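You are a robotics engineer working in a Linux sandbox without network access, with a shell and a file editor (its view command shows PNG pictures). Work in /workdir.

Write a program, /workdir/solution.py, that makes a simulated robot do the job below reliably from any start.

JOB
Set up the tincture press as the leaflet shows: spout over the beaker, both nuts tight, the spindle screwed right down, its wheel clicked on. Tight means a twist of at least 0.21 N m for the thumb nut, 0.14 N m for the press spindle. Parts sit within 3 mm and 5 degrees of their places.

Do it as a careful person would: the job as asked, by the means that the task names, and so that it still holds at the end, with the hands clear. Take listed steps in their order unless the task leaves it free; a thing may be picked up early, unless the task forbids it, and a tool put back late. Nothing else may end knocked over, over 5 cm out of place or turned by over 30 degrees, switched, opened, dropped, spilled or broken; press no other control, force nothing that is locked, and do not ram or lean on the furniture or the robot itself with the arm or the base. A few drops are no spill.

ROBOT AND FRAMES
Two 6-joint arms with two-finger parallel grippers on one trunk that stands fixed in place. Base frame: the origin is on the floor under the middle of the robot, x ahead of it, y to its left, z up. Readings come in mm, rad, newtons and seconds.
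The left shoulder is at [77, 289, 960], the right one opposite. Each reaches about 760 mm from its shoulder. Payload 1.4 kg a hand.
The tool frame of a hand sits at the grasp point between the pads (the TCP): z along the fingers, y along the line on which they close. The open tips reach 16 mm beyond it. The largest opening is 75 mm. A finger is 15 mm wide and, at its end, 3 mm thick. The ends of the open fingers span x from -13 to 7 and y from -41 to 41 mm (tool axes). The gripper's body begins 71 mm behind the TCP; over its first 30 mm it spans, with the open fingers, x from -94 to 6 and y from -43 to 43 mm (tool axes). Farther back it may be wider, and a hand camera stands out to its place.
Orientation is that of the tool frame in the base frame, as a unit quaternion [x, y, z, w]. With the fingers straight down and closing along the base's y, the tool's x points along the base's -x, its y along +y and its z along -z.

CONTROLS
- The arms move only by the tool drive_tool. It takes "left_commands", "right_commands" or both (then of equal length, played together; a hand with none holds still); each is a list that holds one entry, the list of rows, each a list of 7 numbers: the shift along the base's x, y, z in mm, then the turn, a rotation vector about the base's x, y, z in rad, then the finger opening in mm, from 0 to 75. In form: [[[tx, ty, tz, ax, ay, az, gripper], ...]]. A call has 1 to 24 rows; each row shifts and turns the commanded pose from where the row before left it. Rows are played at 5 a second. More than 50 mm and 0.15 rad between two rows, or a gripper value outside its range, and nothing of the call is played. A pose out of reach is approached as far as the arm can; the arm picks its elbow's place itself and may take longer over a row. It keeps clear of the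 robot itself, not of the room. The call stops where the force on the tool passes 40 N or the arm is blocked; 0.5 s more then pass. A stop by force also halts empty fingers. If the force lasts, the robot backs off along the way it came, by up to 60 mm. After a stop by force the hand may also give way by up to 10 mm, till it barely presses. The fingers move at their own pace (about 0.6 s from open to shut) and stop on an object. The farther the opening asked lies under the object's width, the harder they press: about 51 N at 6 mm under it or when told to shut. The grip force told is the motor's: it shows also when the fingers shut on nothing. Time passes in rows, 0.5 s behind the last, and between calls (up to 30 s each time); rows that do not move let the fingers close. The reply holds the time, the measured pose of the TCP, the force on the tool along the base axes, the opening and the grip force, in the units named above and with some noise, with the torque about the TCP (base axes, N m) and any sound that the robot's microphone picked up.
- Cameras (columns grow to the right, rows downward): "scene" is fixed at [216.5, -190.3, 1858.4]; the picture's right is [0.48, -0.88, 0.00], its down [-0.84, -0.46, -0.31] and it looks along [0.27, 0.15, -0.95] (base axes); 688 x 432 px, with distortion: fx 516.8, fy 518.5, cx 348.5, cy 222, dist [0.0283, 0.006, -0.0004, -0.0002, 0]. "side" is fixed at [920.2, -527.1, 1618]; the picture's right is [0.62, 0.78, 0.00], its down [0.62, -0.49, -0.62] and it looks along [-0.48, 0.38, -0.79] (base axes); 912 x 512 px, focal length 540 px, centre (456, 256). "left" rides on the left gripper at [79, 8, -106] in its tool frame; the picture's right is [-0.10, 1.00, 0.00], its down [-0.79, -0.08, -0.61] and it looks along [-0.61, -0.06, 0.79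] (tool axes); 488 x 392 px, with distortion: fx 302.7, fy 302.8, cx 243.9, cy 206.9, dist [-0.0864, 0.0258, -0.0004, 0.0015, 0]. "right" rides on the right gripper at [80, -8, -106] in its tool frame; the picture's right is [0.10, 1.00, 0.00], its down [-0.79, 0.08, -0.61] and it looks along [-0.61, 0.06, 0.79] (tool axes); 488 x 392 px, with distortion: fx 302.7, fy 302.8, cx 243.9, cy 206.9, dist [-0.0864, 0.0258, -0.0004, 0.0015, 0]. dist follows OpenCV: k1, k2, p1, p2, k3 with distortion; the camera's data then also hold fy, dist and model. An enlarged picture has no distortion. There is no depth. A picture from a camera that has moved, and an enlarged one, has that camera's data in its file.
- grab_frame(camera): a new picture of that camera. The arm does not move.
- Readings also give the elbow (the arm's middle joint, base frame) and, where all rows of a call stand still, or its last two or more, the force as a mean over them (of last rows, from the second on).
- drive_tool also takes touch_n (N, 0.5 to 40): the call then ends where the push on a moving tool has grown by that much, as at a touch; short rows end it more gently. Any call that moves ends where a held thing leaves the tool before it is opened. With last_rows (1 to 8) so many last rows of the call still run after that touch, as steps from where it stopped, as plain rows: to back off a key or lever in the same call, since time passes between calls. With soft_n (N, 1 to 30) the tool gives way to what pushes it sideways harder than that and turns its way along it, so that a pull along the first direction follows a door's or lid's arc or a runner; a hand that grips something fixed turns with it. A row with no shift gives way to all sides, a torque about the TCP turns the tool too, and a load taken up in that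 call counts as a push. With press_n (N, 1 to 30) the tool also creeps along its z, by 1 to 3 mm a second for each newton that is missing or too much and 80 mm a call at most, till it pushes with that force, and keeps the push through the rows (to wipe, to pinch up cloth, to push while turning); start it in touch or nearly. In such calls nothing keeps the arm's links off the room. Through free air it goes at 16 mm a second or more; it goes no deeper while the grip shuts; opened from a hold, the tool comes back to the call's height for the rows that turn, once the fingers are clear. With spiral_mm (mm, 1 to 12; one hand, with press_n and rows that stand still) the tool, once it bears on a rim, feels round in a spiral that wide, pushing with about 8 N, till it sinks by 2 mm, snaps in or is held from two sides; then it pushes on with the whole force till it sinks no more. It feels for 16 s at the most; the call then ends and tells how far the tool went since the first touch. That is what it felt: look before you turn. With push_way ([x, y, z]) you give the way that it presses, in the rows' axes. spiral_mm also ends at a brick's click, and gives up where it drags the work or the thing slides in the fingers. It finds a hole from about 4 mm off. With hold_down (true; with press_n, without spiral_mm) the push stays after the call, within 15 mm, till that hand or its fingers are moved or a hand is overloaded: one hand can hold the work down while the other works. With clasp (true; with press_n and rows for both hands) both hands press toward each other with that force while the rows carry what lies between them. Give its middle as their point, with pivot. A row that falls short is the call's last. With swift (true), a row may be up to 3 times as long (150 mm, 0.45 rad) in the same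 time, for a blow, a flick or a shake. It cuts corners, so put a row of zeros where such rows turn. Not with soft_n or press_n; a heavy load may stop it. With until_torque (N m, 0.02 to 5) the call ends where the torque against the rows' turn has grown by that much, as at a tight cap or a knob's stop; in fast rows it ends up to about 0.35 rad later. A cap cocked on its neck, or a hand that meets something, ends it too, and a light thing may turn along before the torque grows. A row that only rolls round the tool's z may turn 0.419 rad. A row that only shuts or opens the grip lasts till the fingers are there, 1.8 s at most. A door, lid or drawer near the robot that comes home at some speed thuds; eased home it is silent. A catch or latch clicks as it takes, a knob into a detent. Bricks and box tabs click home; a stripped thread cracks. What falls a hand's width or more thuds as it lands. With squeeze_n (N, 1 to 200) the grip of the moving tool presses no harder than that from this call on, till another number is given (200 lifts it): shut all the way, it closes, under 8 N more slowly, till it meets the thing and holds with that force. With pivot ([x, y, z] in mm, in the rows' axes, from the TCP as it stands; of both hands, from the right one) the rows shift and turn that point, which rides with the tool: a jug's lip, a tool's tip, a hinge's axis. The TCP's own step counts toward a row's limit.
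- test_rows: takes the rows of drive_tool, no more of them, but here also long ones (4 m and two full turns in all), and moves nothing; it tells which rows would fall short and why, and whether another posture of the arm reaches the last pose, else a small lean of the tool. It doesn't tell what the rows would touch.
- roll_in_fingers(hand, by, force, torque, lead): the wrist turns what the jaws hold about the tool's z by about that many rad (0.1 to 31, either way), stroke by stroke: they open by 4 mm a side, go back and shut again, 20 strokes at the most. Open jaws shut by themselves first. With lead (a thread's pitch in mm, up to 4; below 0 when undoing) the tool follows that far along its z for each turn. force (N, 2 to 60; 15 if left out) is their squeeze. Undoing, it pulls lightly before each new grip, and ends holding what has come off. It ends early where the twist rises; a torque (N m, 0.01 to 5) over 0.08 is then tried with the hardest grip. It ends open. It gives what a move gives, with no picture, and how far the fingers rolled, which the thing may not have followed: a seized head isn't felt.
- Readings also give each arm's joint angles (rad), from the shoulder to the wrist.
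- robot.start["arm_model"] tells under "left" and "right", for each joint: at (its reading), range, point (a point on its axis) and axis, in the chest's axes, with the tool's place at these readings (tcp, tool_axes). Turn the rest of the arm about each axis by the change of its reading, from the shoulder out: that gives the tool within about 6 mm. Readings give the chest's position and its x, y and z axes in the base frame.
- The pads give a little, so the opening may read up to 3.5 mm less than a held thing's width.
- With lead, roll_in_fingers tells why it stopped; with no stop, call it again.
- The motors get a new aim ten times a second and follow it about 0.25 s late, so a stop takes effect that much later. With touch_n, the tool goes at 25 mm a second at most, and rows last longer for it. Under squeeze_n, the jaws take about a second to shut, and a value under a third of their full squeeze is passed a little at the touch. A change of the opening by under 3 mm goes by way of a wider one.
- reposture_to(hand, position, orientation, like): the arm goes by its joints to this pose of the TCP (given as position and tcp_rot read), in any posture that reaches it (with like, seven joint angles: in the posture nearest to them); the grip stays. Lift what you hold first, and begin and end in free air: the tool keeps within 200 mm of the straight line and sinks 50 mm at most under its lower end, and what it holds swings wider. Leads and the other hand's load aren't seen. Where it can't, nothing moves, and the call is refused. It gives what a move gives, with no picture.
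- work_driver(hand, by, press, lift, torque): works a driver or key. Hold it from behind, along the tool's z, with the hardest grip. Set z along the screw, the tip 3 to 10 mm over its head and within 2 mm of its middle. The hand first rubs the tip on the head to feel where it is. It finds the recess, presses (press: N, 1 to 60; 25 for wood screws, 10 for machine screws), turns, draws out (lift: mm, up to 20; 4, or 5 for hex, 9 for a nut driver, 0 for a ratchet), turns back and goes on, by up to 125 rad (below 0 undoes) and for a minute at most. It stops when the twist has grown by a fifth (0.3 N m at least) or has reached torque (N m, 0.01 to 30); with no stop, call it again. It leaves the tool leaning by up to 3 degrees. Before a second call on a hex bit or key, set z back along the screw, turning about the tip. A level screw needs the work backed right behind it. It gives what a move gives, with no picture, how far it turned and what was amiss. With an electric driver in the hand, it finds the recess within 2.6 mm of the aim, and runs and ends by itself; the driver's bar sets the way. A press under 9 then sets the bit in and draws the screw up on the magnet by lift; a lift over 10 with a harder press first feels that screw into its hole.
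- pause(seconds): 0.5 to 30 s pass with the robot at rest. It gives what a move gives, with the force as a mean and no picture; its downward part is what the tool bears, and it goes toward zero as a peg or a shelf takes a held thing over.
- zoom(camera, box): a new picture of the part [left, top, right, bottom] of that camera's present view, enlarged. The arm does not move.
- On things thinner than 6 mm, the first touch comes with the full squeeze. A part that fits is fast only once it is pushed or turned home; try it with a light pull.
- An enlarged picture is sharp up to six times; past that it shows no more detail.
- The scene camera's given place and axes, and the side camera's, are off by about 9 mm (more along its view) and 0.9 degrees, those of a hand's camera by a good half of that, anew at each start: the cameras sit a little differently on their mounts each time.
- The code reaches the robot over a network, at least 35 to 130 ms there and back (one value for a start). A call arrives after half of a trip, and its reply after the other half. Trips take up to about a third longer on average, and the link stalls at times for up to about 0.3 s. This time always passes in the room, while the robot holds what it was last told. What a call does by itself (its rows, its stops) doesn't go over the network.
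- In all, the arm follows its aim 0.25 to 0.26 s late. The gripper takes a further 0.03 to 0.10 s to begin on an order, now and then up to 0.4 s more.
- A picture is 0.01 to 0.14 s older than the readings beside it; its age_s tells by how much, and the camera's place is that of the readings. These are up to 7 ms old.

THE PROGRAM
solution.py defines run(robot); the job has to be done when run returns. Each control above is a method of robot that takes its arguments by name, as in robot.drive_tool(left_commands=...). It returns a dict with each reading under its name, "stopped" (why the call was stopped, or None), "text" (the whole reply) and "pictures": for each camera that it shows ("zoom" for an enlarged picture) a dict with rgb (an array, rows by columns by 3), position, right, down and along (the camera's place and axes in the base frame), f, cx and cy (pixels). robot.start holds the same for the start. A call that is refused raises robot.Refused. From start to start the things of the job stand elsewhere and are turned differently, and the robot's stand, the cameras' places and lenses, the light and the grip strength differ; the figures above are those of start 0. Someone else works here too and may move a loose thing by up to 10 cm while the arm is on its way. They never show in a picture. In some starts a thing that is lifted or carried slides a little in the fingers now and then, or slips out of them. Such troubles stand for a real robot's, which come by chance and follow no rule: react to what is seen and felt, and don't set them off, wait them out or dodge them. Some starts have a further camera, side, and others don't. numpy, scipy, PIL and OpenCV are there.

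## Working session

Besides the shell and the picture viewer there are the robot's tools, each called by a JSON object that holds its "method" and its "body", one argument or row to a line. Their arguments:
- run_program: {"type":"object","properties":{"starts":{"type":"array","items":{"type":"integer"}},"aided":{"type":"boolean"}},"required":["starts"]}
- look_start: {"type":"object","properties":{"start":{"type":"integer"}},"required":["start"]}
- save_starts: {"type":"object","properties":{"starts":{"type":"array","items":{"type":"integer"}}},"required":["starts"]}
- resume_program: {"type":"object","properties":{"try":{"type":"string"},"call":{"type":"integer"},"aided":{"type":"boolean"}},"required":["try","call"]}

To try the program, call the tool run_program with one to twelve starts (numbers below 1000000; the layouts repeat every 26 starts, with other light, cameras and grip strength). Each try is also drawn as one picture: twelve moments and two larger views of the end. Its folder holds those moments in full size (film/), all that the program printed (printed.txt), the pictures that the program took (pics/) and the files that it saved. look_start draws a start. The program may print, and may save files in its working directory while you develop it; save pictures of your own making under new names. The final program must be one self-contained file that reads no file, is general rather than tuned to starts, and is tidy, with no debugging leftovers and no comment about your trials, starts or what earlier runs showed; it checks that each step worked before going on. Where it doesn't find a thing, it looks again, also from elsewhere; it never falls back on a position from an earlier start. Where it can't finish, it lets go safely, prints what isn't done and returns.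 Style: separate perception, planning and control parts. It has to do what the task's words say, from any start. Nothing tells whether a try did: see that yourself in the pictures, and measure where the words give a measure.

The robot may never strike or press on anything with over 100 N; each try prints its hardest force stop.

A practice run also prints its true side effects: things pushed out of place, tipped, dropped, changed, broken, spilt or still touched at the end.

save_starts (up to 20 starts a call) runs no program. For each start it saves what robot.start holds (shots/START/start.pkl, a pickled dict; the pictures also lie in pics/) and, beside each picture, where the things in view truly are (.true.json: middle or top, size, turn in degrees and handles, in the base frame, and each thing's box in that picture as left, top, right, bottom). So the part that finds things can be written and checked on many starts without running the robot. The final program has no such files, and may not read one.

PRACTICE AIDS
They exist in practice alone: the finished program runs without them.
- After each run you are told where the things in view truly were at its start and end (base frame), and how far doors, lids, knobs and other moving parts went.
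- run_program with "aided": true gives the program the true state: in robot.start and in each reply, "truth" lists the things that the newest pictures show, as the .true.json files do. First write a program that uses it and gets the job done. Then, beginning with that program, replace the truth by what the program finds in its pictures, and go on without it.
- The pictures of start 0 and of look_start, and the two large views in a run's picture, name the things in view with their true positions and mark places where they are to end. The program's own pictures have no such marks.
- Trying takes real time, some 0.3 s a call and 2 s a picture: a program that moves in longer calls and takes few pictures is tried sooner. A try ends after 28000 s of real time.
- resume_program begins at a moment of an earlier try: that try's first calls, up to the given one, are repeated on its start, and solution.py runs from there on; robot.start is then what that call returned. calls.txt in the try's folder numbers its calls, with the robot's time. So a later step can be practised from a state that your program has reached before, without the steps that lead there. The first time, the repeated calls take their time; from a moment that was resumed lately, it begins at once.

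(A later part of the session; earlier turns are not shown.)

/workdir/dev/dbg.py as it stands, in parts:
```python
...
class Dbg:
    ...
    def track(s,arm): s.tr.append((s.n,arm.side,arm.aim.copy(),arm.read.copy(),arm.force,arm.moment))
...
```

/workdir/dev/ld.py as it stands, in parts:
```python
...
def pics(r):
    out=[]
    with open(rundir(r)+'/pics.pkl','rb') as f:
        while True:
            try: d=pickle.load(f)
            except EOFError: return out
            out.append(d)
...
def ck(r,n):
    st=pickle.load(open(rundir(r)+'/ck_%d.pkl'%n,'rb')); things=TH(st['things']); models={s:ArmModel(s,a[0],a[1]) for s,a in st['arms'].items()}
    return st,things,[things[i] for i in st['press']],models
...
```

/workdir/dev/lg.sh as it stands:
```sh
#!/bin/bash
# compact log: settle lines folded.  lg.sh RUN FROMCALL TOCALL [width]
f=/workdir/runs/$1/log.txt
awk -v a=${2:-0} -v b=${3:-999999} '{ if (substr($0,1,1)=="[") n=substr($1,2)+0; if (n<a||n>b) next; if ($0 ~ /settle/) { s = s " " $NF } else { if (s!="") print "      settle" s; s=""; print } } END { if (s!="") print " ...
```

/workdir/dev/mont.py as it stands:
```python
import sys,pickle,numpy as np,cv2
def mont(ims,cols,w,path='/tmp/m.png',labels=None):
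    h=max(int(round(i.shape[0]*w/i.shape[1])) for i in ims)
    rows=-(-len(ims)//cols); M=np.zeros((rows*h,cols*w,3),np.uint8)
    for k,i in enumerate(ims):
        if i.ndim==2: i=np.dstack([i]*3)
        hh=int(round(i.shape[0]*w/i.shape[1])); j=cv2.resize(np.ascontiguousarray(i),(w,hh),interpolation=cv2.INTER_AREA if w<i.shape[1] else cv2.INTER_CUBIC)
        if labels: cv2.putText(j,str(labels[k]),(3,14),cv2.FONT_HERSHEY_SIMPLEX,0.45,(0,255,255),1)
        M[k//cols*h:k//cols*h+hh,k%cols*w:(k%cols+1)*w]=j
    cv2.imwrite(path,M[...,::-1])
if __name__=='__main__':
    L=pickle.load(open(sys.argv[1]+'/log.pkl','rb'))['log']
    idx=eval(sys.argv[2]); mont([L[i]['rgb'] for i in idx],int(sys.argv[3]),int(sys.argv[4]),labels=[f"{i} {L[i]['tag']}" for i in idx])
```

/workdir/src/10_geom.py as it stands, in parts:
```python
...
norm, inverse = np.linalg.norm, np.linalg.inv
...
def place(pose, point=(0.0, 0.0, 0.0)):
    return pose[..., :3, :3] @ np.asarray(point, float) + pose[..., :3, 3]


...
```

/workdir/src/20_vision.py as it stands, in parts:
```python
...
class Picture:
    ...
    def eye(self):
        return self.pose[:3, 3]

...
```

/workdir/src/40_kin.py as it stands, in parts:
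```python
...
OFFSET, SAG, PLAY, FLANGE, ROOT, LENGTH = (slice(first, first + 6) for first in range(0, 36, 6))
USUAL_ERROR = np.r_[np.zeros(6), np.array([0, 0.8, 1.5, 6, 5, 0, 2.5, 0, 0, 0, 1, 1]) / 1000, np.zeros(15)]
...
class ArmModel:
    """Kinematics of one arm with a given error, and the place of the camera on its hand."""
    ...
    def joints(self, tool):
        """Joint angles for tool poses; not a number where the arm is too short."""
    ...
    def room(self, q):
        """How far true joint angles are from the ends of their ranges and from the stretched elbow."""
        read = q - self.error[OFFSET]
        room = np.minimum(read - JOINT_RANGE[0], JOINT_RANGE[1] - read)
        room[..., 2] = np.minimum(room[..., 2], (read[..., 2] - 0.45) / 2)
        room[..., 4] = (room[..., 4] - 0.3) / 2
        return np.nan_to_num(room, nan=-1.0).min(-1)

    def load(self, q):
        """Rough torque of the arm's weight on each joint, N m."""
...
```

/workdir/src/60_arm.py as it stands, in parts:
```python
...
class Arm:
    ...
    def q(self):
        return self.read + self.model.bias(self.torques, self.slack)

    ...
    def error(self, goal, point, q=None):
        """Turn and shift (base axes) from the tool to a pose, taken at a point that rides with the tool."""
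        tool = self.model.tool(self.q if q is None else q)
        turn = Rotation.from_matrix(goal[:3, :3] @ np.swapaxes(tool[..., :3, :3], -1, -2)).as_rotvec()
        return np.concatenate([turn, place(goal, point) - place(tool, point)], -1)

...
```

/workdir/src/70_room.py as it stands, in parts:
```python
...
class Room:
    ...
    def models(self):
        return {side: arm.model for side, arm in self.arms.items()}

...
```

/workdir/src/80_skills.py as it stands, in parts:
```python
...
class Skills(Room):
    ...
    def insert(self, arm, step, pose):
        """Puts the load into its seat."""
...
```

```bash
cd /workdir; sed -n '935,951p' runs/024_start13/calls.txt | cut -c1-300; python3 dev/ld.py 024_start13 "320,321,323,324,325,326" 3 560; cat src/40_kin.py
```

```text
935 1471.4 s zoom
936 1474.2 s drive_tool
937 1475.1 s drive_tool
938 1476.1 s drive_tool
939 1477.1 s drive_tool
940 1478.0 s drive_tool
941 1479.0 s drive_tool
942 1480.0 s drive_tool
943 1481.6 s drive_tool
944 1481.6 s zoom
945 1482.2 s zoom
946 1490.5 s drive_tool
947 1491.6 s drive_tool
948 1491.7 s zoom
949 1495.8 s drive_tool
950 1496.8 s drive_tool
951 1501.4 s drive_tool
# ======================================================================================
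# Planning: the arm's model and its calibration
# ======================================================================================

JOINT_RANGE = np.array([[-2.583, -1.536, 0.035, -1.536, 0.035, -2.059], [3.019, 2.059, 3.054, 1.536, 3.107, 2.059]])
UPPER_ARM, FOREARM_BACK, FOREARM, WRIST, HAND = 264.0, 60.0, 245.0, 74.0, (44.0, 0.0, 166.3)
SHOULDER_HEIGHT = 960.0

# What is calibrated: the joints' offsets, their sag for each N m and their play, the seat of the hand
# and that of the arm (each a turn and a shift), and the lengths of three links.
OFFSET, SAG, PLAY, FLANGE, ROOT, LENGTH = (slice(first, first + 6) for first in range(0, 36, 6))
USUAL_ERROR = np.r_[np.zeros(6), np.array([0, 0.8, 1.5, 6, 5, 0, 2.5, 0, 0, 0, 1, 1]) / 1000, np.zeros(15)]
ERROR_DOUBT = np.r_[0.02, 0.03, 0.03, 0.04, 0.06, 0.06, np.array([0, 1.5, 2, 4, 4, 0, 1, 0, 0, 0, 1, 1]) / 1000,
                    0.004, 0.004, 0, 1.5, 1.5, 2.5, 0.005, 0.012, 0, 5, 3, 2, 1.5, 1.5, 1.5]
FITTED = np.diag(ERROR_DOUBT)[ERROR_DOUBT > 0]


class ArmModel:
    """Kinematics of one arm with a given error, and the place of the camera on its hand."""

    def __init__(self, side, error, mount=None):
        self.side, self.error, self.mount = side, error, mount
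        self.sign = 1 if side == 'right' else -1
        self.root = shift(60, -300 * self.sign, SHOULDER_HEIGHT) @ motion(error[ROOT])
        self.flange = spin('x', -self.sign * np.pi / 2) @ shift(*HAND) @ motion(error[FLANGE])
        self.upper_arm, self.forearm, self.wrist = error[LENGTH] + (UPPER_ARM, FOREARM, WRIST)

    def with_error(self, error):
        return ArmModel(self.side, error, self.mount)

    def links(self, q):
        """Frames at the shoulder, the elbow, the two wrist joints and the tool."""
        q = np.moveaxis(np.asarray(q), -1, 0)
        shoulder = self.root @ spin('z', self.sign * q[0]) @ shift(20) @ spin('y', q[1])
        elbow = shoulder @ shift(z=self.upper_arm) @ spin('y', q[2])
        pitch = elbow @ shift(-FOREARM_BACK, 0, self.forearm) @ spin('y', q[3])
        wrist = pitch @ shift(z=self.wrist) @ spin('x', self.sign * q[4])
        return shoulder, elbow, pitch, wrist, wrist @ spin('y', q[5]) @ self.flange

    def tool(self, q):
        return self.links(q)[-1]

    def joints(self, tool):
        """Joint angles for tool poses; not a number where the arm is too short."""
        local = inverse(self.root) @ tool @ inverse(self.flange)
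        x, y, z = np.moveaxis(local[..., :3, 3], -1, 0)
        azimuth = np.arctan2(y, x)
        local = spin('z', -azimuth) @ local
        roll_axis = local[..., :3, 1] * self.sign
        swing = np.arccos(np.clip(self.sign * roll_axis[..., 1], -1, 1))
        pitch = np.arctan2(roll_axis[..., 0], roll_axis[..., 2]) % (2 * np.pi)
        rest = spin('x', -self.sign * swing) @ spin('y', -pitch) @ local
        roll = np.arctan2(-rest[..., 2, 0], rest[..., 0, 0])
        out, up = np.hypot(x, y) - 20 - self.wrist * np.sin(pitch), z - self.wrist * np.cos(pitch)
        upper, lower = self.upper_arm, np.hypot(FOREARM_BACK, self.forearm)
        cosine = (out ** 2 + up ** 2 - upper ** 2 - lower ** 2) / (2 * upper * lower)
        bend = np.arccos(np.where(abs(cosine) < 1, cosine, np.nan))
        lift = np.arctan2(out, up) - np.arctan2(lower * np.sin(bend), upper + lower * cosine)
        elbow = bend + np.arctan2(FOREARM_BACK, self.forearm)
        return np.stack([self.sign * azimuth, lift, elbow, pitch - lift - elbow, swing, roll], -1)

    def room(self, q):
        """How far true joint angles are from the ends of their ranges and from the stretched elbow."""
        read = q - self.error[OFFSET]
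        room = np.minimum(read - JOINT_RANGE[0], JOINT_RANGE[1] - read)
        room[..., 2] = np.minimum(room[..., 2], (read[..., 2] - 0.45) / 2)
        room[..., 4] = (room[..., 4] - 0.3) / 2
        return np.nan_to_num(room, nan=-1.0).min(-1)

    def load(self, q):
        """Rough torque of the arm's weight on each joint, N m."""
        shoulder, elbow, pitch, wrist, tool = self.links(q)
        masses = ((1.2, (place(shoulder) + place(elbow)) / 2), (0.9, (place(elbow) + place(pitch)) / 2),
                  (0.45, place(wrist)), (0.8, place(tool, (-44, 0, -110))))
        axes = shoulder[..., :3, 1], elbow[..., :3, 1], pitch[..., :3, 1], self.sign * wrist[..., :3, 0]
        torque = np.zeros(np.shape(q))
        for k, (frame, axis) in enumerate(zip((shoulder, elbow, pitch, wrist), axes)):
            moment = sum(mass * (where - place(frame)) for mass, where in masses[k:])
            torque[..., k + 1] = (np.cross(moment, -9.81e-3 * UP) * axis).sum(-1)
        return torque

    def bias(self, load, slack):
        """True minus read joint angles; slack (-1 to 1) tells which way each joint last took up its play."""
        return self.error[OFFSET] + self.error[SAG] * load - self.error[PLAY] * slack

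    def balls(self, q):
        """Centres and radii of balls round the wrist and the forearm."""
        _, elbow, pitch, wrist, _ = (place(frame) for frame in self.links(q))
        centres = [wrist, (wrist + pitch) / 2] + [pitch + (elbow - pitch) * t for t in (0, 0.25, 0.5, 0.75, 1)]
        return np.stack(centres, -2), np.full(7, 48.0)

    def hulls(self, q, opening):
        """Sets of points whose hulls cover the arm and its hand."""
        shoulder, elbow, pitch, wrist, tool = self.links(q)
        joints = [place(self.root, (0, 0, -100))] + [place(frame) for frame in (shoulder, elbow, pitch, wrist)]
        balls = np.split(hand_balls(opening), [len(FINGER), 2 * len(FINGER)])
        return ([ball_corners(pair, (55, 55)) for pair in zip(joints, joints[1:])]
                + [ball_corners(apply(tool, group[:, :3]), group[:, 3] + 2) for group in balls])


SIGHT_DOUBT = np.array([0.004, 0.004, 0.004, 1.0, 1.0, 1.0])
SIGHT_POINT = shift(0, 0, 70)


def sighting_errors(model, base, read, load, slack, base_in_camera):
    """How far the base, as a camera saw it, lies from its supposed pose, in units of the usual scatter."""
    seen = model.tool(read + model.bias(load, slack)) @ model.mount @ base_in_camera
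    return as_vector(inverse(base @ SIGHT_POINT) @ seen @ SIGHT_POINT) / SIGHT_DOUBT


def on_table(x, y, yaw):
    return shift(x, y, TABLE) @ spin('z', yaw)


def calibrate(models, sightings, stands):
    """Fits the arms' errors and the base's stands to all sightings of the base.

    A sighting is (side, number of the stand, read joints, load, slack, base in camera); stands holds the
    first guess (x, y, yaw) of each place where the base stood. Returns the new models and stands.
    """
    count = len(FITTED)
    guess, stand_doubt = np.array(stands), np.array([25.0, 25.0, 0.1])
    columns = {side: [np.array(column) for column in zip(*[s[1:] for s in sightings if s[0] == side])]
               for side in models}

    def unpack(x):
        errors = USUAL_ERROR + x[:2 * count].reshape(2, count) @ FITTED
        return ({side: models[side].with_error(error) for side, error in zip(models, errors)},
                guess + x[2 * count:].reshape(-1, 3) * stand_doubt)

    def residuals(x):
        trials, places = unpack(x)
        rows = [x]
        for side, model in trials.items():
            if columns[side]:
                stand, *seen = columns[side]
                off = sighting_errors(model, on_table(*places[stand].T), *seen).ravel()
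                rows.append(off / (1 + (off / 2) ** 2) ** 0.25)
        return np.concatenate(rows)

    start = [np.linalg.pinv(FITTED.T) @ (model.error - USUAL_ERROR) for model in models.values()]
    return unpack(least_squares(residuals, np.r_[np.ravel(start), np.zeros(guess.size)], method='lm', ftol=1e-3).x)
```

View /tmp/m.png

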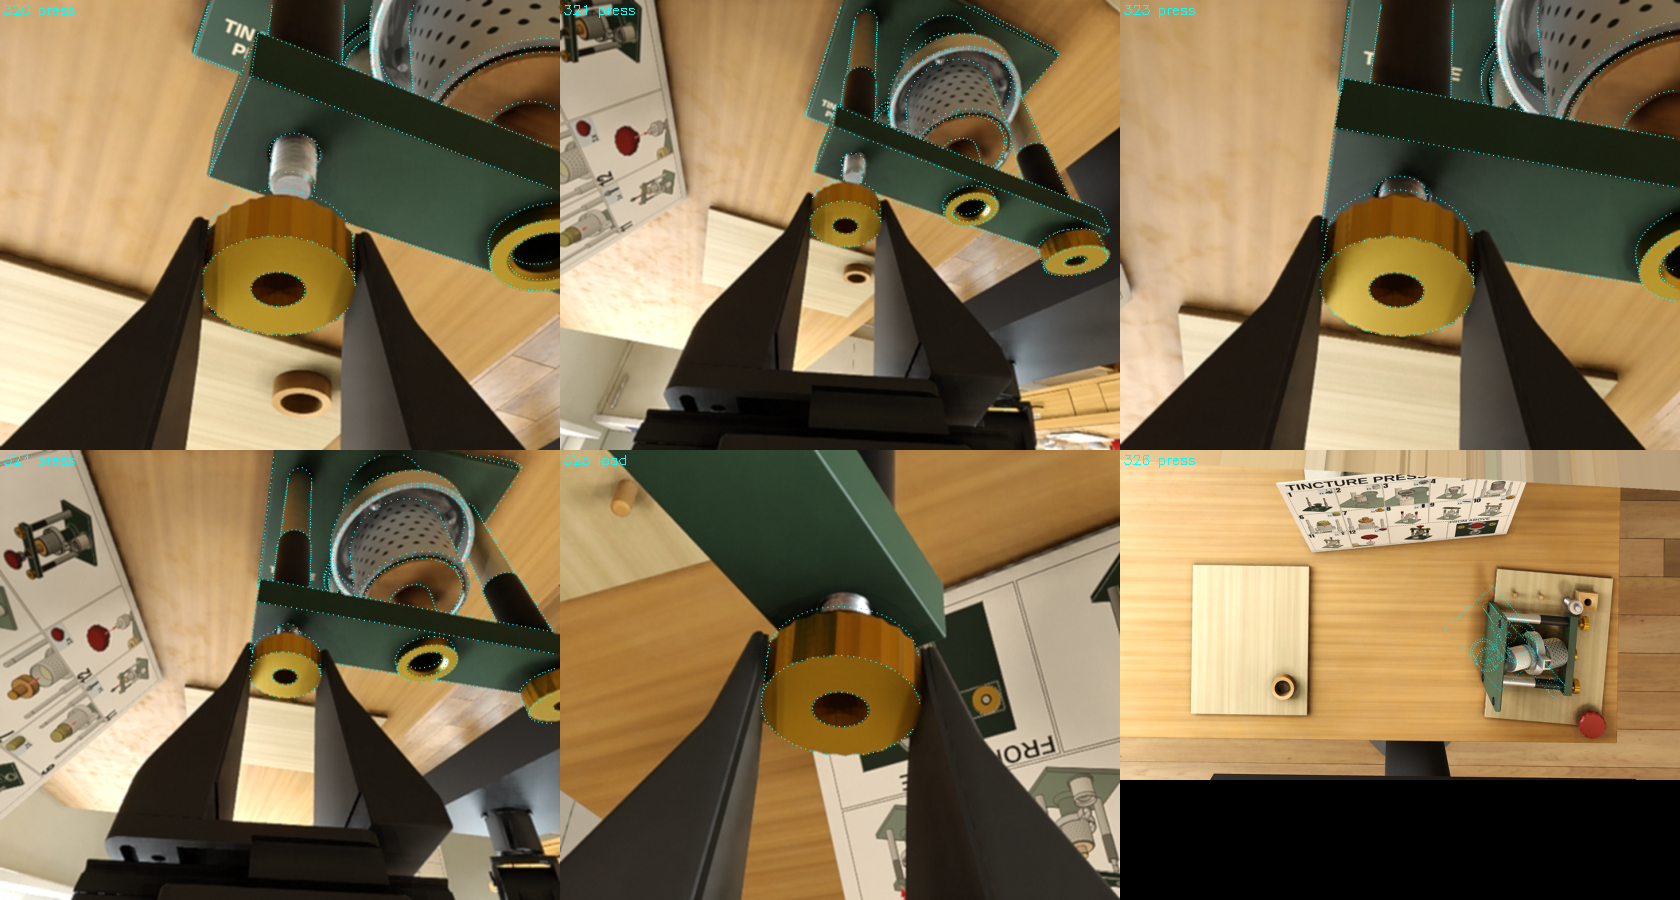

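```bash
cd /workdir; python3 - <<'E'
import sys; sys.path.insert(0,'dev')
from ld import *
np.set_printoptions(precision=3)
for r,c,idx,side in (('024_start13',911,(313,316,319,322,325),'right'),('024_start13',728,(262,265,268,271,274,277,280,283,300),'right'),('024_start1',957,(311,),'right')):
    L=pics(r); st,things,press,models=ck(r,c); m=models[side]
    for i in idx:
        tool=L[i]['pose']@inverse(m.mount); q=m.joints(tool)
        print(r,i,L[i]['tag'],q-m.error[OFFSET],m.room(q[None]),place(tool))
E
dev/lg.sh 024_start13 786 830 | cut -c1-150
```

```text
024_start13 313 load [ 0.55   0.879  0.641  1.402  1.335 -1.212] [0.095] [483.723 -55.166 959.068]
024_start13 316 load [ 0.556  0.793  0.831  1.366  1.326 -1.325] [0.17] [464.259 -63.587 949.38 ]
024_start13 319 load [ 0.556  0.821  0.733  1.422  1.326 -1.332] [0.114] [468.496 -61.163 961.311]
024_start13 322 load [ 0.559  0.784  0.857  1.299  1.355 -1.127] [0.204] [467.09  -62.206 947.068]
024_start13 325 load [0.575 0.902 0.639 1.416 1.847 1.043] [0.095] [474.608 -54.352 948.184]
024_start13 262 load [ 0.854  0.377  1.468  1.26   1.551 -1.554] [0.276] [335.877 -60.637 957.674]
024_start13 265 load [ 0.836  0.366  1.515  1.21   1.525 -1.547] [0.326] [337.001 -62.518 948.83 ]
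024_start13 268 load [ 0.828  0.361  1.48   1.255  1.525 -1.552] [0.281] [337.524 -66.221 958.936]
024_start13 271 load [ 0.824  0.344  1.543  1.189  1.52  -1.566] [0.347] [338.269 -66.167 948.855]
024_start13 274 load [ 0.814  0.339  1.502  1.241  1.518 -1.573] [0.295] [339.237 -69.745 960.92 ]
024_start13 277 load [ 0.831  0.365  1.515  1.204  1.526 -1.538] [0.332] [338.747 -63.324 949.093]
024_start13 280 load [ 0.826  0.364  1.464  1.26   1.526 -1.544] [0.276] [339.618 -65.089 962.149]
024_start13 283 load [ 0.837  0.354  1.531  1.201  1.534 -1.582] [0.335] [337.419 -63.317 948.861]
024_start13 300 screw [ 0.863  0.367  1.531  1.189  1.592 -1.549] [0.347] [339.181 -61.959 946.949]
024_start1 311 load [0.623 0.53  1.203 1.32  1.084 1.69 ] [0.216] [ 337.057   35.239 1003.871]
[786 t1207] press 0.65 drift [1.4 -2.1 -1. -0.9 -0.4 1.1] ['#281', '#282']
 settle 1.56 1.00 2.07 2.57 2.51 2.41
[793 t1215] hover [7.7 -17.9 7.2 -0.6 -1.9 14.8]
[794 t1217] entered [16.6 -9.5 7.9 -1.5 -2.3 9.7]
[795 t1217] load 0.46 [-2.8 1.2 0.2 0.1 0. -0.1] w 28.60 #283
[796 t1217] press 0.65 drift [2.7 -4.1 -1.7 -0.5 -0.4 0.6] ['#284', '#285']
[796 t1217] on thread [15.7 -4.6 8.6 -2. -2.3 10.4]
[798 t1219] load 0.49 [3.8 -8.3 -0.2 -0.3 -0. 0.4] w 28.60 #286
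[799 t1219] press 0.66 drift [-0.6 -3.2 -0.1 -0.7 -0.4 1.9] ['#287', '#288']
 settle 3.11 2.33 1.71 1.48 2.95 1.53
[806 t1227] hover [22.4 -31.6 45.1 1.4 1.9 15.]
[807 t1228] entered [33.8 -17.8 41.3 -1. -0.3 9.]
[808 t1228] load 0.47 [-2.8 0.6 0.1 0.1 0. -0.1] w 28.60 #289
[809 t1228] press 0.68 drift [1.6 -1.4 -1.3 -0.6 -0.2 0.8] ['#290', '#291']
[809 t1228] on thread [32.3 -16.8 42.5 -1.3 -0.5 10.2]
[810 t1236] stroke True [-0.7 -2.2 -4.2 -1. 1. -1.3] [3.5 3.9 2.7] Mz 0.09 lag6 10.7 28.60
[811 t1237] pull 0.38 [-6.7 -2.9 -8.8]
[819 t1250] press 0.63 drift [2. 3.1 -2.1 1.1 -0.8 1.3] ['#292', '#293']
[819 t1250] placed 0.60 [-2.9 -8.5 -1047.1 -0.1 0.7 9.2] TRUE [344, -56, 935] [927, 943] y35 t0 #294
[821 t1252] seen 0.49 [-2.3 5.5 -0.6 -0.2 0.4 8.8] height 9.21 TRUE [344, -56, 935] [927, 943] y35 t0 #295
 settle 1.20
[823 t1260] stroke True [14.4 4. -10.9 -0.4 -0.3 1.9] [0.2 1.4 -0.5] Mz 0.09 lag6 17.9 29.00
[826 t1264] seen 0.48 [-5.3 8.4 -0.5 -0.3 0.4 9.1] height 8.27 TRUE [344, -56, 934] [926, 942] y-146 t0 #296
 settle 2.71 2.12
[830 t1277] stroke True [9.5 12.2 -10.1 0.6 0.1 0.2] [4.3 3.2 2.] Mz 0.09 lag6 18.5 28.80
```

```bash
cd /workdir; dev/lg.sh 024_start52 71 123 190 | grep -v " check [a-z]* [0-9.]* \[" ; dev/lg.sh 024_start52 251 313 190 | grep -v " check [a-z]* [0-9.]* \["; dev/lg.sh 024_start52 446 515 190 | grep -v " check [a-z]* [0-9.]* \["
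```

```text
[71 t136] camera side [-8.9 -2.8 -2. -3. 1.6 2.4]
[71 t136] found wheel 0.64 [345. -337. 760.] l0 of ['wheel'] #17
[71 t136] CHECKPOINT surveyed 71
[71 t136] transfer basket to [468.7 318.3 748.] lean 0.00
[71 t136] take basket left cost 0.69 tilt -0.00 open 75.00 back [0. 0. 45.]
[74 t171] inspect basket 0.11 shift [-10.5 -39.5 -0.8] at [385.6 -32.5 767.2] lean 1.06 TRUE [379, -71, 768] [740, 796] y-167 t0 #18
[74 t171] SETBACK the basket is not where it was
[85 t180] found basket 0.83 [382. -72. 768.] l0 of ['basket', 'wheel'] #20
[91 t180] found wheel 0.66 [345. -337. 760.] l1 of ['wheel'] #21
[91 t180] transfer pouch to [469.1 303.3 748.] lean 0.00
[91 t180] take pouch left cost 0.88 tilt -0.00 open 65 back [0. 0. 45.]
[94 t213] inspect pouch 0.64 shift [0.1 0. 3.1] at [310.4 38.8 765.3] lean 0.48 TRUE [307, 40, 762] [740, 784] y-19 t0 #22
[96 t215] between 0.59 [-3.2 2. -0.4 -0.8 -0.8 -0.]
 settle 1.04 1.10 0.57
[99 t219] width 47.00 47
[101 t220] load 0.57 [-1.1 2.4 0.2 0. 0. -0.7] w 47.00 #23
[103 t224] load 0.47 [-2.6 -7.2 -0.3 -0.4 0.2 0.3] w 47.00 #24
[104 t226] down [468.2 304.7 772.2] [2.1 -2.7 -1.2 0.4 1.7 2.2]
[107 t230] SETBACK the basket cannot be moved out of the way
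[117 t238] found of ['wheel'] #26
[123 t238] found wheel 0.65 [345. -337. 760.] l1 of ['wheel'] #27
[123 t238] SETBACK the basket cannot be moved out of the way
[251 t461] DONE strainer on the beaker TRUE [504, -16, 793] [782, 805] y-111 t0 want [504.2 -15.1 792.9] #66
[251 t461] CHECKPOINT strainer 251
[251 t461] transfer pan to [570.7 381.2 748.] lean 0.00
[251 t461] take pan left cost 2.27 tilt -15.00 open 19.50 back [0. 0. 45.]
[253 t470] inspect pan 0.57 shift [-11. 19.2 1.4] at [569.6 437.6 759.8] lean 0.90 TRUE [574, 420, 759] [748, 771] y69 t0 #67
[253 t470] SETBACK the pan cannot be taken as planned
[263 t477] found of ['wheel'] #69
[269 t477] found wheel 0.65 [345. -337. 760.] l1 of ['wheel'] #70
[269 t477] transfer pan to [570.7 381.2 748.] lean 0.00
[269 t477] take pan left cost 2.02 tilt -30.00 open 36.60 back [0. 0. 45.]
[272 t511] inspect pan 0.60 shift [-12.7 -18.1 0.2] at [556.9 419.6 760.] lean 1.38 TRUE [574, 420, 759] [748, 771] y69 t0 #71
[272 t511] SETBACK the pan cannot be taken as planned
[283 t520] found of ['wheel'] #73
[289 t520] found wheel 0.65 [345. -337. 760.] l1 of ['wheel'] #74
[289 t520] take pan left cost 2.38 tilt -30.00 open 36.60 back [0. 0. 45.]
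[291 t552] inspect pan 0.54 shift [13.8 18.6 -0.6] at [570.8 438.1 759.4] lean 0.85 TRUE [574, 420, 759] [748, 771] y69 t0 #75
[291 t552] SETBACK the pan cannot be taken as planned
[301 t560] found of ['wheel'] #77
[307 t560] found wheel 0.65 [345. -337. 760.] l1 of ['wheel'] #78
[307 t560] transfer pan to [570.7 381.2 748.] lean 0.00
[307 t560] take pan left cost 3.57 tilt -30.00 open 36.60 back [0. 0. 45.]
[310 t595] inspect pan 0.60 shift [2.2 -22.1 0.4] at [573. 416. 759.8] lean 0.98 TRUE [574, 420, 759] [748, 771] y69 t0 #79
[313 t603] inspect pan 0.57 shift [-12.8 17.7 0.] at [560.2 433.7 759.8] lean 0.75 TRUE [574, 420, 759] [748, 771] y69 t0 #80
[313 t603] SETBACK the pan cannot be taken as planned
[446 t822] DONE pan on the pedestal TRUE [557, -4, 822] [810, 833] y-80 t0 want [561.8 -6.3 821.5] #116
[446 t822] CHECKPOINT pan 446
[446 t822] SETBACK the basket is out of reach
[457 t832] found basket 0.83 [382. -72. 768.] l0 of ['basket', 'wheel'] #118
[463 t832] found wheel 0.65 [345. -337. 760.] l1 of ['wheel'] #119
[463 t832] SETBACK the basket is out of reach
[472 t832] found of ['basket', 'wheel'] #121
[478 t832] found wheel 0.65 [345. -337. 760.] l1 of ['basket', 'wheel'] #122
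[489 t894] found of ['basket'] #123
[495 t894] found of ['basket'] #124
[502 t935] found of ['basket'] #125
[508 t956] found of ['basket'] #126
[513 t966] found basket 0.72 [578. 273. 777.] l90 of ['basket'] #127
[513 t966] transfer basket to [571.1 366.2 748.] lean 0.00
[513 t966] take basket left cost 1.36 tilt 45.00 open 75.00 back [0. 0. 45.]
[515 t975] inspect basket 0.17 shift [-18.7 -21.2 -2.] at [559.6 251.9 774.9] lean 90.31 TRUE [379, -71, 768] [740, 796] y-167 t0 #128
[515 t975] SETBACK the basket is not where it was
```

```bash
cd /workdir; cat src/30_survey.py
```

```text
# ======================================================================================
# Perception: finding things in a view of the whole table
# ======================================================================================

TOP_VIEW_SCALE = 1.4


def top_view(tiles, pose, area):
    """Joins enlarged pictures of a camera at pose into one that looks straight down on the points of area."""
    down = shift(*place(pose)) @ spin('z', -np.pi / 2) @ spin('x', np.pi)
    focal = TOP_VIEW_SCALE * (place(pose)[2] - TABLE)
    pixels = Picture(np.zeros((1, 1, 3)), focal, (0.5, 0.5), down).pixels(area)
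    centre, size = -pixels.min(0), tuple(int(v) // 2 * 2 for v in np.ptp(pixels, axis=0))
    total, weight = np.zeros((*size[::-1], 3), np.float32), np.zeros(size[::-1], np.float32)
    for tile in tiles:
        lens = np.array([[tile['f'], 0, tile['cx'] - 0.5], [0, tile['f'], tile['cy'] - 0.5], [0, 0, 1]])
        warp = np.array([[focal, 0, centre[0]], [0, focal, centre[1]], [0, 0, 1]]) @ (inverse(down) @ pose)[:3, :3]
        warp = warp @ inverse(lens)
        rows, columns = (np.minimum(np.arange(n), np.arange(n)[::-1]).clip(0, 20) for n in tile['rgb'].shape[:2])
        share = cv2.warpPerspective(np.outer(rows, columns).astype(np.float32), warp, size) + 1e-5
        total += share[..., None] * cv2.warpPerspective(tile['rgb'], warp, size, flags=cv2.INTER_CUBIC,
                                                        borderMode=cv2.BORDER_REPLICATE)
        weight += share
    picture = Picture((total / weight[..., None]).astype(np.uint8), focal, centre + 0.5, down)
    picture.blank = cv2.dilate((weight < 0.5).astype(np.uint8), np.ones((7, 7))) > 0
    return picture


def grid(frame, low, high, step):
    """Points on the table, about step apart, that fill a rectangle given in a frame."""
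    x, y = (np.linspace(a, b, 2 * int(np.ceil((b - a) / step)) + 1)[1::2] for a, b in zip(low, high))
    return apply(frame, [(a, b, 0) for a in x for b in y])


def candidates(picture, kind, turns, spots, reach, count):
    """The best matches, at different places, of a thing in any of the turns within reach of any of the spots."""
    found = [slid(picture.halved, Thing(kind, shift(*spot) @ turn), reach) for spot in spots for turn in turns]
    best = []
    for _, thing in sorted(found, key=lambda entry: -entry[0]):
        if len(best) < count and all(norm(thing.middle - other.middle) > 15 for other in best):
            best.append(thing)
    return best


def best_match(picture, kind, turns, spots, reach, tilt=0.005):
    """(score, thing) of the one large thing of a kind."""
    return best_of(refine(picture, thing, (tilt, tilt, 0.1, 8, 8, 8), widths=(8, 6, 4, 2.5, 1.5, 1.2))
                   for thing in candidates(picture, kind, turns, spots, reach, 4))


def find_base(picture):
    """The base, and the motion of the camera under which it stands level on the table."""
    score, base = best_match(picture, 'base', yaws(60), grid(shift(z=TABLE), (100, -550), (750, 550), 130), 65, 0.015)
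    if score < 0.45:
        raise Setback('the base is not in sight')
    move = turned_about(picture.eye, np.cross(base.pose[:3, 2], UP))
    move = shift(z=TABLE - place(move @ base.pose)[2]) @ move
    return Thing('base', on_table(*place(move @ base.pose)[:2], heading(base.pose))), move


FIXTURES = [[('ring', 75, -95)], [('block', 65, 110), ('pin', -85, 110), ('pin', -30, 110)]]
BOARD_DISTANCE = 630.0


def find_boards(picture, base):
    """The two boards, which lie side by side with the base between them, and what is fixed on them."""
    score, first = best_match(picture, 'board', yaws(90, np.pi), grid(shift(z=TABLE), (50, -650), (700, 750), 350), 175)
    beyond = first.pose @ shift(np.sign(place(inverse(first.pose) @ base.pose)[0]) * BOARD_DISTANCE)
    turns = spin('z', heading(first.pose) + np.radians(np.arange(-16, 17, 2)))
    other_score, second = best_match(picture, 'board', turns, [place(beyond)], 90)
    if score < 0.45 or other_score < 0.25:
        raise Setback('the boards are not in sight')
    poses = [on_table(*board.middle[:2], heading(board.pose)) for board in (first, second)]
    poses = [pose @ spin('z', np.pi * (pose[:3, 1] @ place(base.pose) < 0)) for pose in poses]
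    choices = [[Thing(kind, pose @ shift(x, y, 8)) for pose, group in zip(order, FIXTURES) for kind, x, y in group]
               for order in (poses, poses[::-1])]
    fixtures = max(choices, key=lambda things: sum(refine(picture, thing, widths=(2, 1.5))[0] for thing in things))
    return [Thing('board', pose) for pose in poses] + fixtures


def workplace(things):
    """A frame on the table in the middle between the boards; its y points away from the robot."""
    a, b = (thing.pose for thing in things if thing.kind == 'board')
    along = (place(a) - place(b)) * np.sign((place(a) - place(b)) @ a[:3, 0])
    return on_table(*(place(a) + place(b))[:2] / 2, np.arctan2(along[1], along[0]))


def find_leaflet(picture, frame):
    turns = spin('z', heading(frame) + np.radians(np.arange(-21, 22, 3)))
    return best_match(picture, 'leaflet', turns, grid(frame, (-180, 200), (180, 480), 40), 20)


def without(picture, things):
    """The picture with the edges of known things, and all of the leaflet's sheet, left blank."""
    blank = picture.blank.astype(np.uint8)
    for x, y in np.round(picture.pixels(visible_edges(picture, things, spacing=2.0)[0])).astype(int):
        cv2.circle(blank, (int(x), int(y)), 3, 1, -1)
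    copy = Picture(picture.rgb, picture.focal, picture.centre + 0.5, picture.pose)
    copy.blank = blank > 0
    for thing in things:
        if thing.kind == 'leaflet':
            copy.blank_out(apply(thing.pose, thing.shape.skin))
    return copy


def colour(picture, thing):
    """Logarithms of red over green, of blue over green and of green within a thing's outline, glare left out."""
    corners = cv2.convexHull(picture.pixels(apply(thing.pose, thing.shape.skin)).astype(np.float32))[:, 0]
    where = corners.mean(0) + np.linspace(0.1, 0.9, 24)[:, None, None] * (corners - corners.mean(0))
    x, y = np.round(where[picture.shows(where)]).astype(int).T
    pixels = picture.rgb[y, x][~picture.blank[y, x]]
    red, green, blue = np.log(pixels[pixels[:, 1] < 240] + 12.0).T
    return np.median([red - green, blue - green, green], axis=1) if len(green) > max(12, len(pixels) / 2) else None


# Each part's colour as it differs from that of the boards, and how far it varies.
COLOURS = {'beaker': ((-0.06, 0.16, -0.5), (0.05, 0.07, 0.35)), 'strainer': ((-0.07, 0.21, -1.0), (0.06, 0.09, 0.45)),
           'pan': ((-0.11, 0.27, 0.0), (0.06, 0.09, 0.5)), 'basket': ((0.02, 0.07, -1.3), (0.07, 0.11, 0.6)),
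           'pouch': ((-0.09, 0.0, 0.25), (0.05, 0.11, 0.25)), 'ram': ((0.15, -0.29, -0.27), (0.06, 0.08, 0.22)),
           'sleeve': ((0.06, 0.12, -1.5), (0.11, 0.13, 0.3)), 'bar': ((-0.33, 0.0, -0.9), (0.11, 0.08, 0.3)),
           'nut': ((0.17, -0.7, -0.3), (0.13, 0.33, 0.5)), 'spindle': ((-0.03, 0.17, -0.35), (0.06, 0.08, 0.35)),
           'wheel': ((1.0, 0.03, -1.25), (0.2, 0.12, 0.35))}
SURE, LIKELY = 0.58, 0.45


def likeness(picture, part, things):
    """What a part's colour adds to the score of its edges."""
    boards = [colour(picture, thing) for thing in things if thing.kind == 'board']
    seen, boards = colour(picture, part), [board for board in boards if board is not None]
    if seen is None or not boards:
        return -0.05
    usual, scatter = COLOURS[part.kind]
    misfit = (((seen - np.mean(boards, 0) - usual) / scatter) ** 2).sum()
    return 0.15 * (part.kind == 'wheel') - np.clip(0.025 * (misfit - 3), 0, 0.45)


def part_candidates(picture, bare, kind, angle, things, area):
    """(score, thing) for the likeliest places in an area of a part that rests at a lean; bare lacks known edges."""
    round_in_plan = SHAPES[kind].symmetric and abs(np.sin(angle)) < 0.1
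    turns = yaws(48, np.pi) if kind == 'bar' else yaws(1 if round_in_plan else 8 if kind == 'pan' else 24)
    turns = shift(z=4) @ resting_poses(kind, angle, turns)
    step = 80 if round_in_plan else 170
    spots = grid(*area, step)
    spots = spots[picture.shows(picture.pixels(spots), -step * picture.scale(spots.mean(0)) / 2)]
    found = []
    for thing in candidates(bare, kind, turns, spots, step / 2 + 3, 12):
        if likeness(picture, thing, things) > -0.3 and not any(overlap(thing, other) for other in things):
            score, thing = locate(picture, thing, things, 4)
            found.append((score + likeness(picture, thing, things), thing))
    return found


def overlap(a, b):
    """Whether two things as found would fill the same room."""
    if 'board' in (a.kind, b.kind) or norm(a.middle - b.middle) > a.shape.radius + b.shape.radius:
        return False
    hulls = [cv2.convexHull(apply(thing.pose, thing.shape.skin)[:, :2].astype(np.float32)) for thing in (a, b)]
    if 'base' in (a.kind, b.kind) or 'leaflet' in (a.kind, b.kind):
        part, large = (a, b) if a.shape.radius < b.shape.radius else (b, a)
        return np.median(large.shape.distance(apply(inverse(large.pose) @ part.pose, part.shape.skin))) < 0
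    return cv2.intersectConvexConvex(*hulls)[0] > 0.3 * min(cv2.contourArea(hull) for hull in hulls)


def find_parts(picture, kinds, things, area, plausible):
    """Looks for loose parts of these kinds among the known things; those that don't stand upright come second."""
    found, rivals, missing = [], [], list(kinds)
    for upright, least in ((True, SURE), (False, LIKELY)):
        bare = without(picture, things + found)
        for kind in dict.fromkeys(missing):
            for angle in np.radians(RESTS[kind][:1] if upright else RESTS[kind]):
                handicap = 0.07 * (angle > 0)
                rivals += [(score - handicap, thing)
                           for score, thing in part_candidates(picture, bare, kind, angle, things + found, area)
                           if plausible(thing)]
        for score, thing in sorted(rivals, key=lambda entry: -entry[0]):
            if score > least and thing.kind in missing and not any(overlap(thing, other) for other in things + found):
                thing.score = score #DBG
                found.append(thing)
                missing.remove(thing.kind)
    D.rivals = rivals #DBG
    return found


def refind(picture, group, reach, turn):
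    """The level motion, up to reach mm and about turn rad, that a rigid group of things has made, and its score."""
    middle = group[0].middle
    guesses = []
    for angle in np.arange(-turn, turn + 0.01, 0.1):
        move = turned_about(middle, angle * UP)
        slide, score = slide_search(picture.halved, moved(group, move), reach)
        guesses.append((score, slide @ move))
    move = best_of(guesses)[1]
    more, score = fit([picture], moved(group, move), shift(*place(move, middle)), (0.001, 0.001, 0.1, 8, 8, 0.5),
                      widths=(8, 6, 4, 2.5, 1.5, 1.2))
    return more @ move, score


def align_camera(picture, things):
    """The motion of a picture's camera under which it sees the known things where they are."""
    move = slide_search(picture.halved, things, 35)[0]
    more = fit([picture], moved(things, move), picture.pose, [0.015] * 3 + [9] * 3, widths=(10, 8, 6, 4, 2.5, 1.5))[0]
    return inverse(more @ move)
```

```bash
cd /workdir; python3 dev/ld.py 024_start52 "20,67,71,75,79,80" 3 560
```

```text
(no output)
```

View /tmp/m.png

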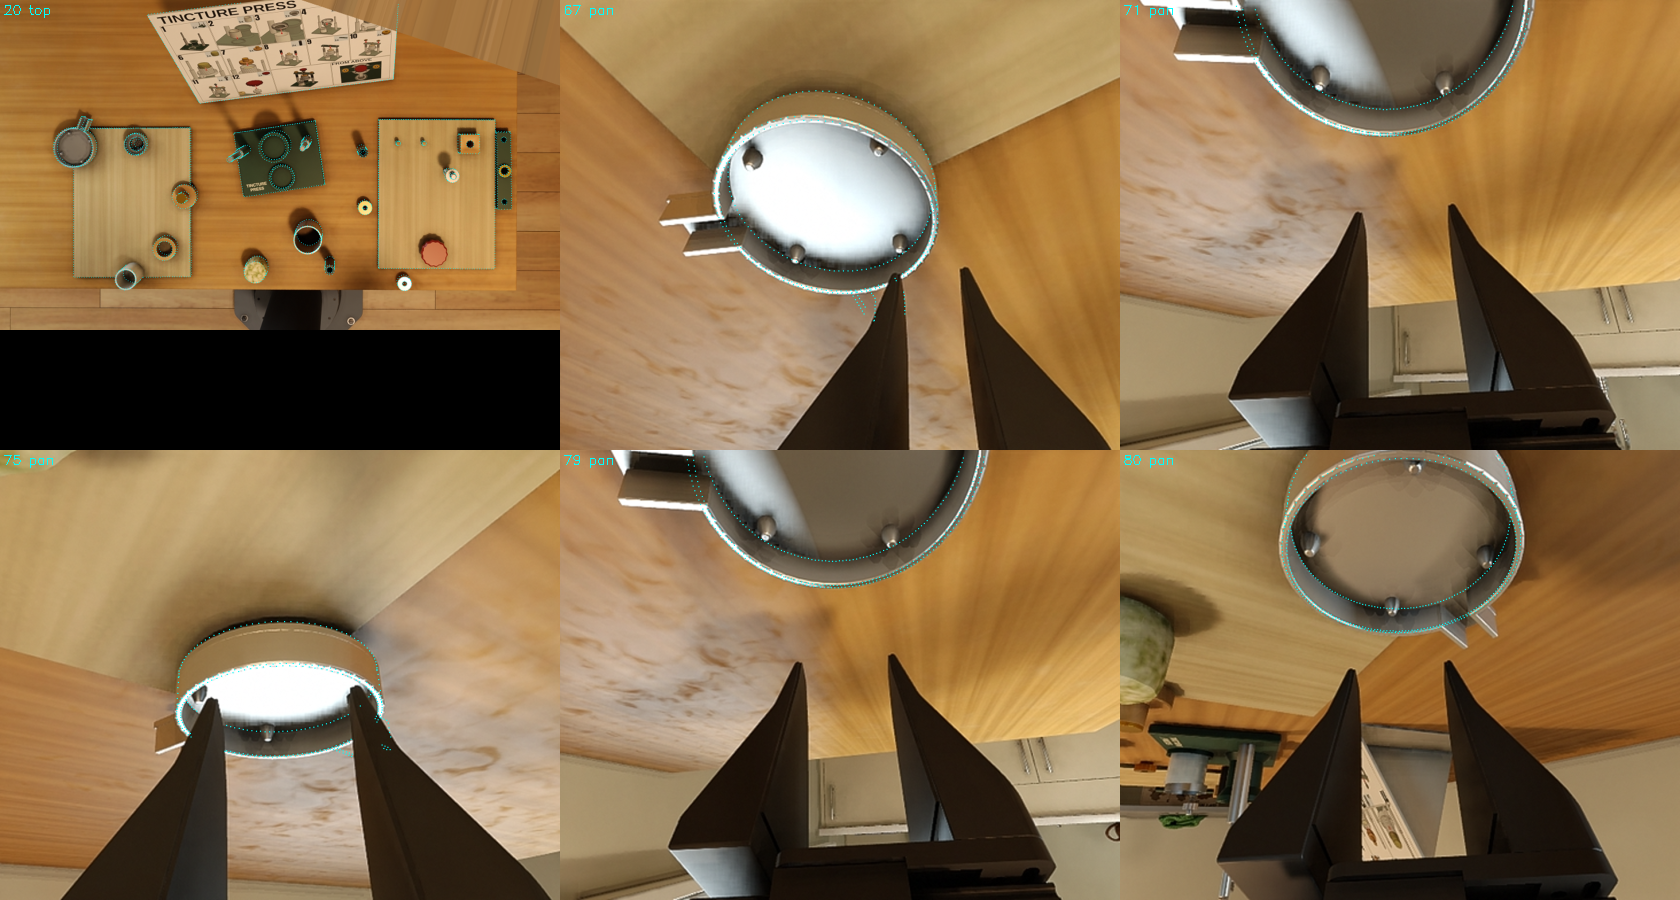

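```bash
cd /workdir; ls -la runs/*/track.pkl | awk '{print $5,$9}' | tail -20; cat > /tmp/kp.py <<'E'
import sys; sys.path.insert(0,'/workdir/dev')
from ld import *
np.set_printoptions(precision=1)
for f in sorted(glob.glob('/workdir/runs/02*/track.pkl')):
    tr=pickle.load(open(f,'rb'))
    for side in ('left','right'):
        m=ArmModel(side,0*USUAL_ERROR); T=[t for t in tr if t[1]==side]
        if len(T)<60: continue
        d=np.array([t[2]-t[3] for t in T]); tau=[]
        for t in T:
            t0=m.tool(t[3]); ts=m.tool(t[3]+1e-5*np.eye(6))
            J=np.c_[(place(ts)-place(t0))/1e3,Rotation.from_matrix(ts[:,:3,:3]@t0[:3,:3].T).as_rotvec()]/1e-5
            tau.append(-J@np.r_[t[4],t[5]])
        tau=np.array(tau); out=[]
        for j in range(6):
            A=np.c_[d[:,j],np.ones(len(d))]; c=np.linalg.lstsq(A,tau[:,j],rcond=None)[0]
            out.append((c[0],-c[1]/c[0]*1e3,np.std(tau[:,j]-A@c)/abs(c[0])*1e3))
        o=np.array(out); print(f.split('/')[-2],side,len(T),'kp',o[:,0],'off',o[:,1],'res',o[:,2])
E
python3 /tmp/kp.py
```

```text
11936 runs/013_start1/track.pkl
17206 runs/015_start1/track.pkl
15580 runs/015_start11/track.pkl
16122 runs/015_start8/track.pkl
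53288 runs/016_start1/track.pkl
18290 runs/018_start1/track.pkl
23866 runs/019_start1/track.pkl
6090 runs/020_start1/track.pkl
16979 runs/021_start1/track.pkl
13683 runs/022_start27/track.pkl
20729 runs/022_start53/track.pkl
7450 runs/023_start1/track.pkl
8805 runs/023_start53/track.pkl
021_start1 right 62 kp [ 4.9 -2.5  1.2 -1.5 -0.7  0. ] off [ -56.4  218.3 -937.2  511.8  -24.6 2992.6] res [   60.    261.3   982.1   623.1   165.4 29589.3]
022_start53 left 68 kp [17.5 24.5 69.3 -8.8 -0.5  4.4] off [ 1.4  3.6 -3.2  7.8 54.8  3.3] res [ 14.9  25.4  14.2  94.9 253.4  22.3]
```

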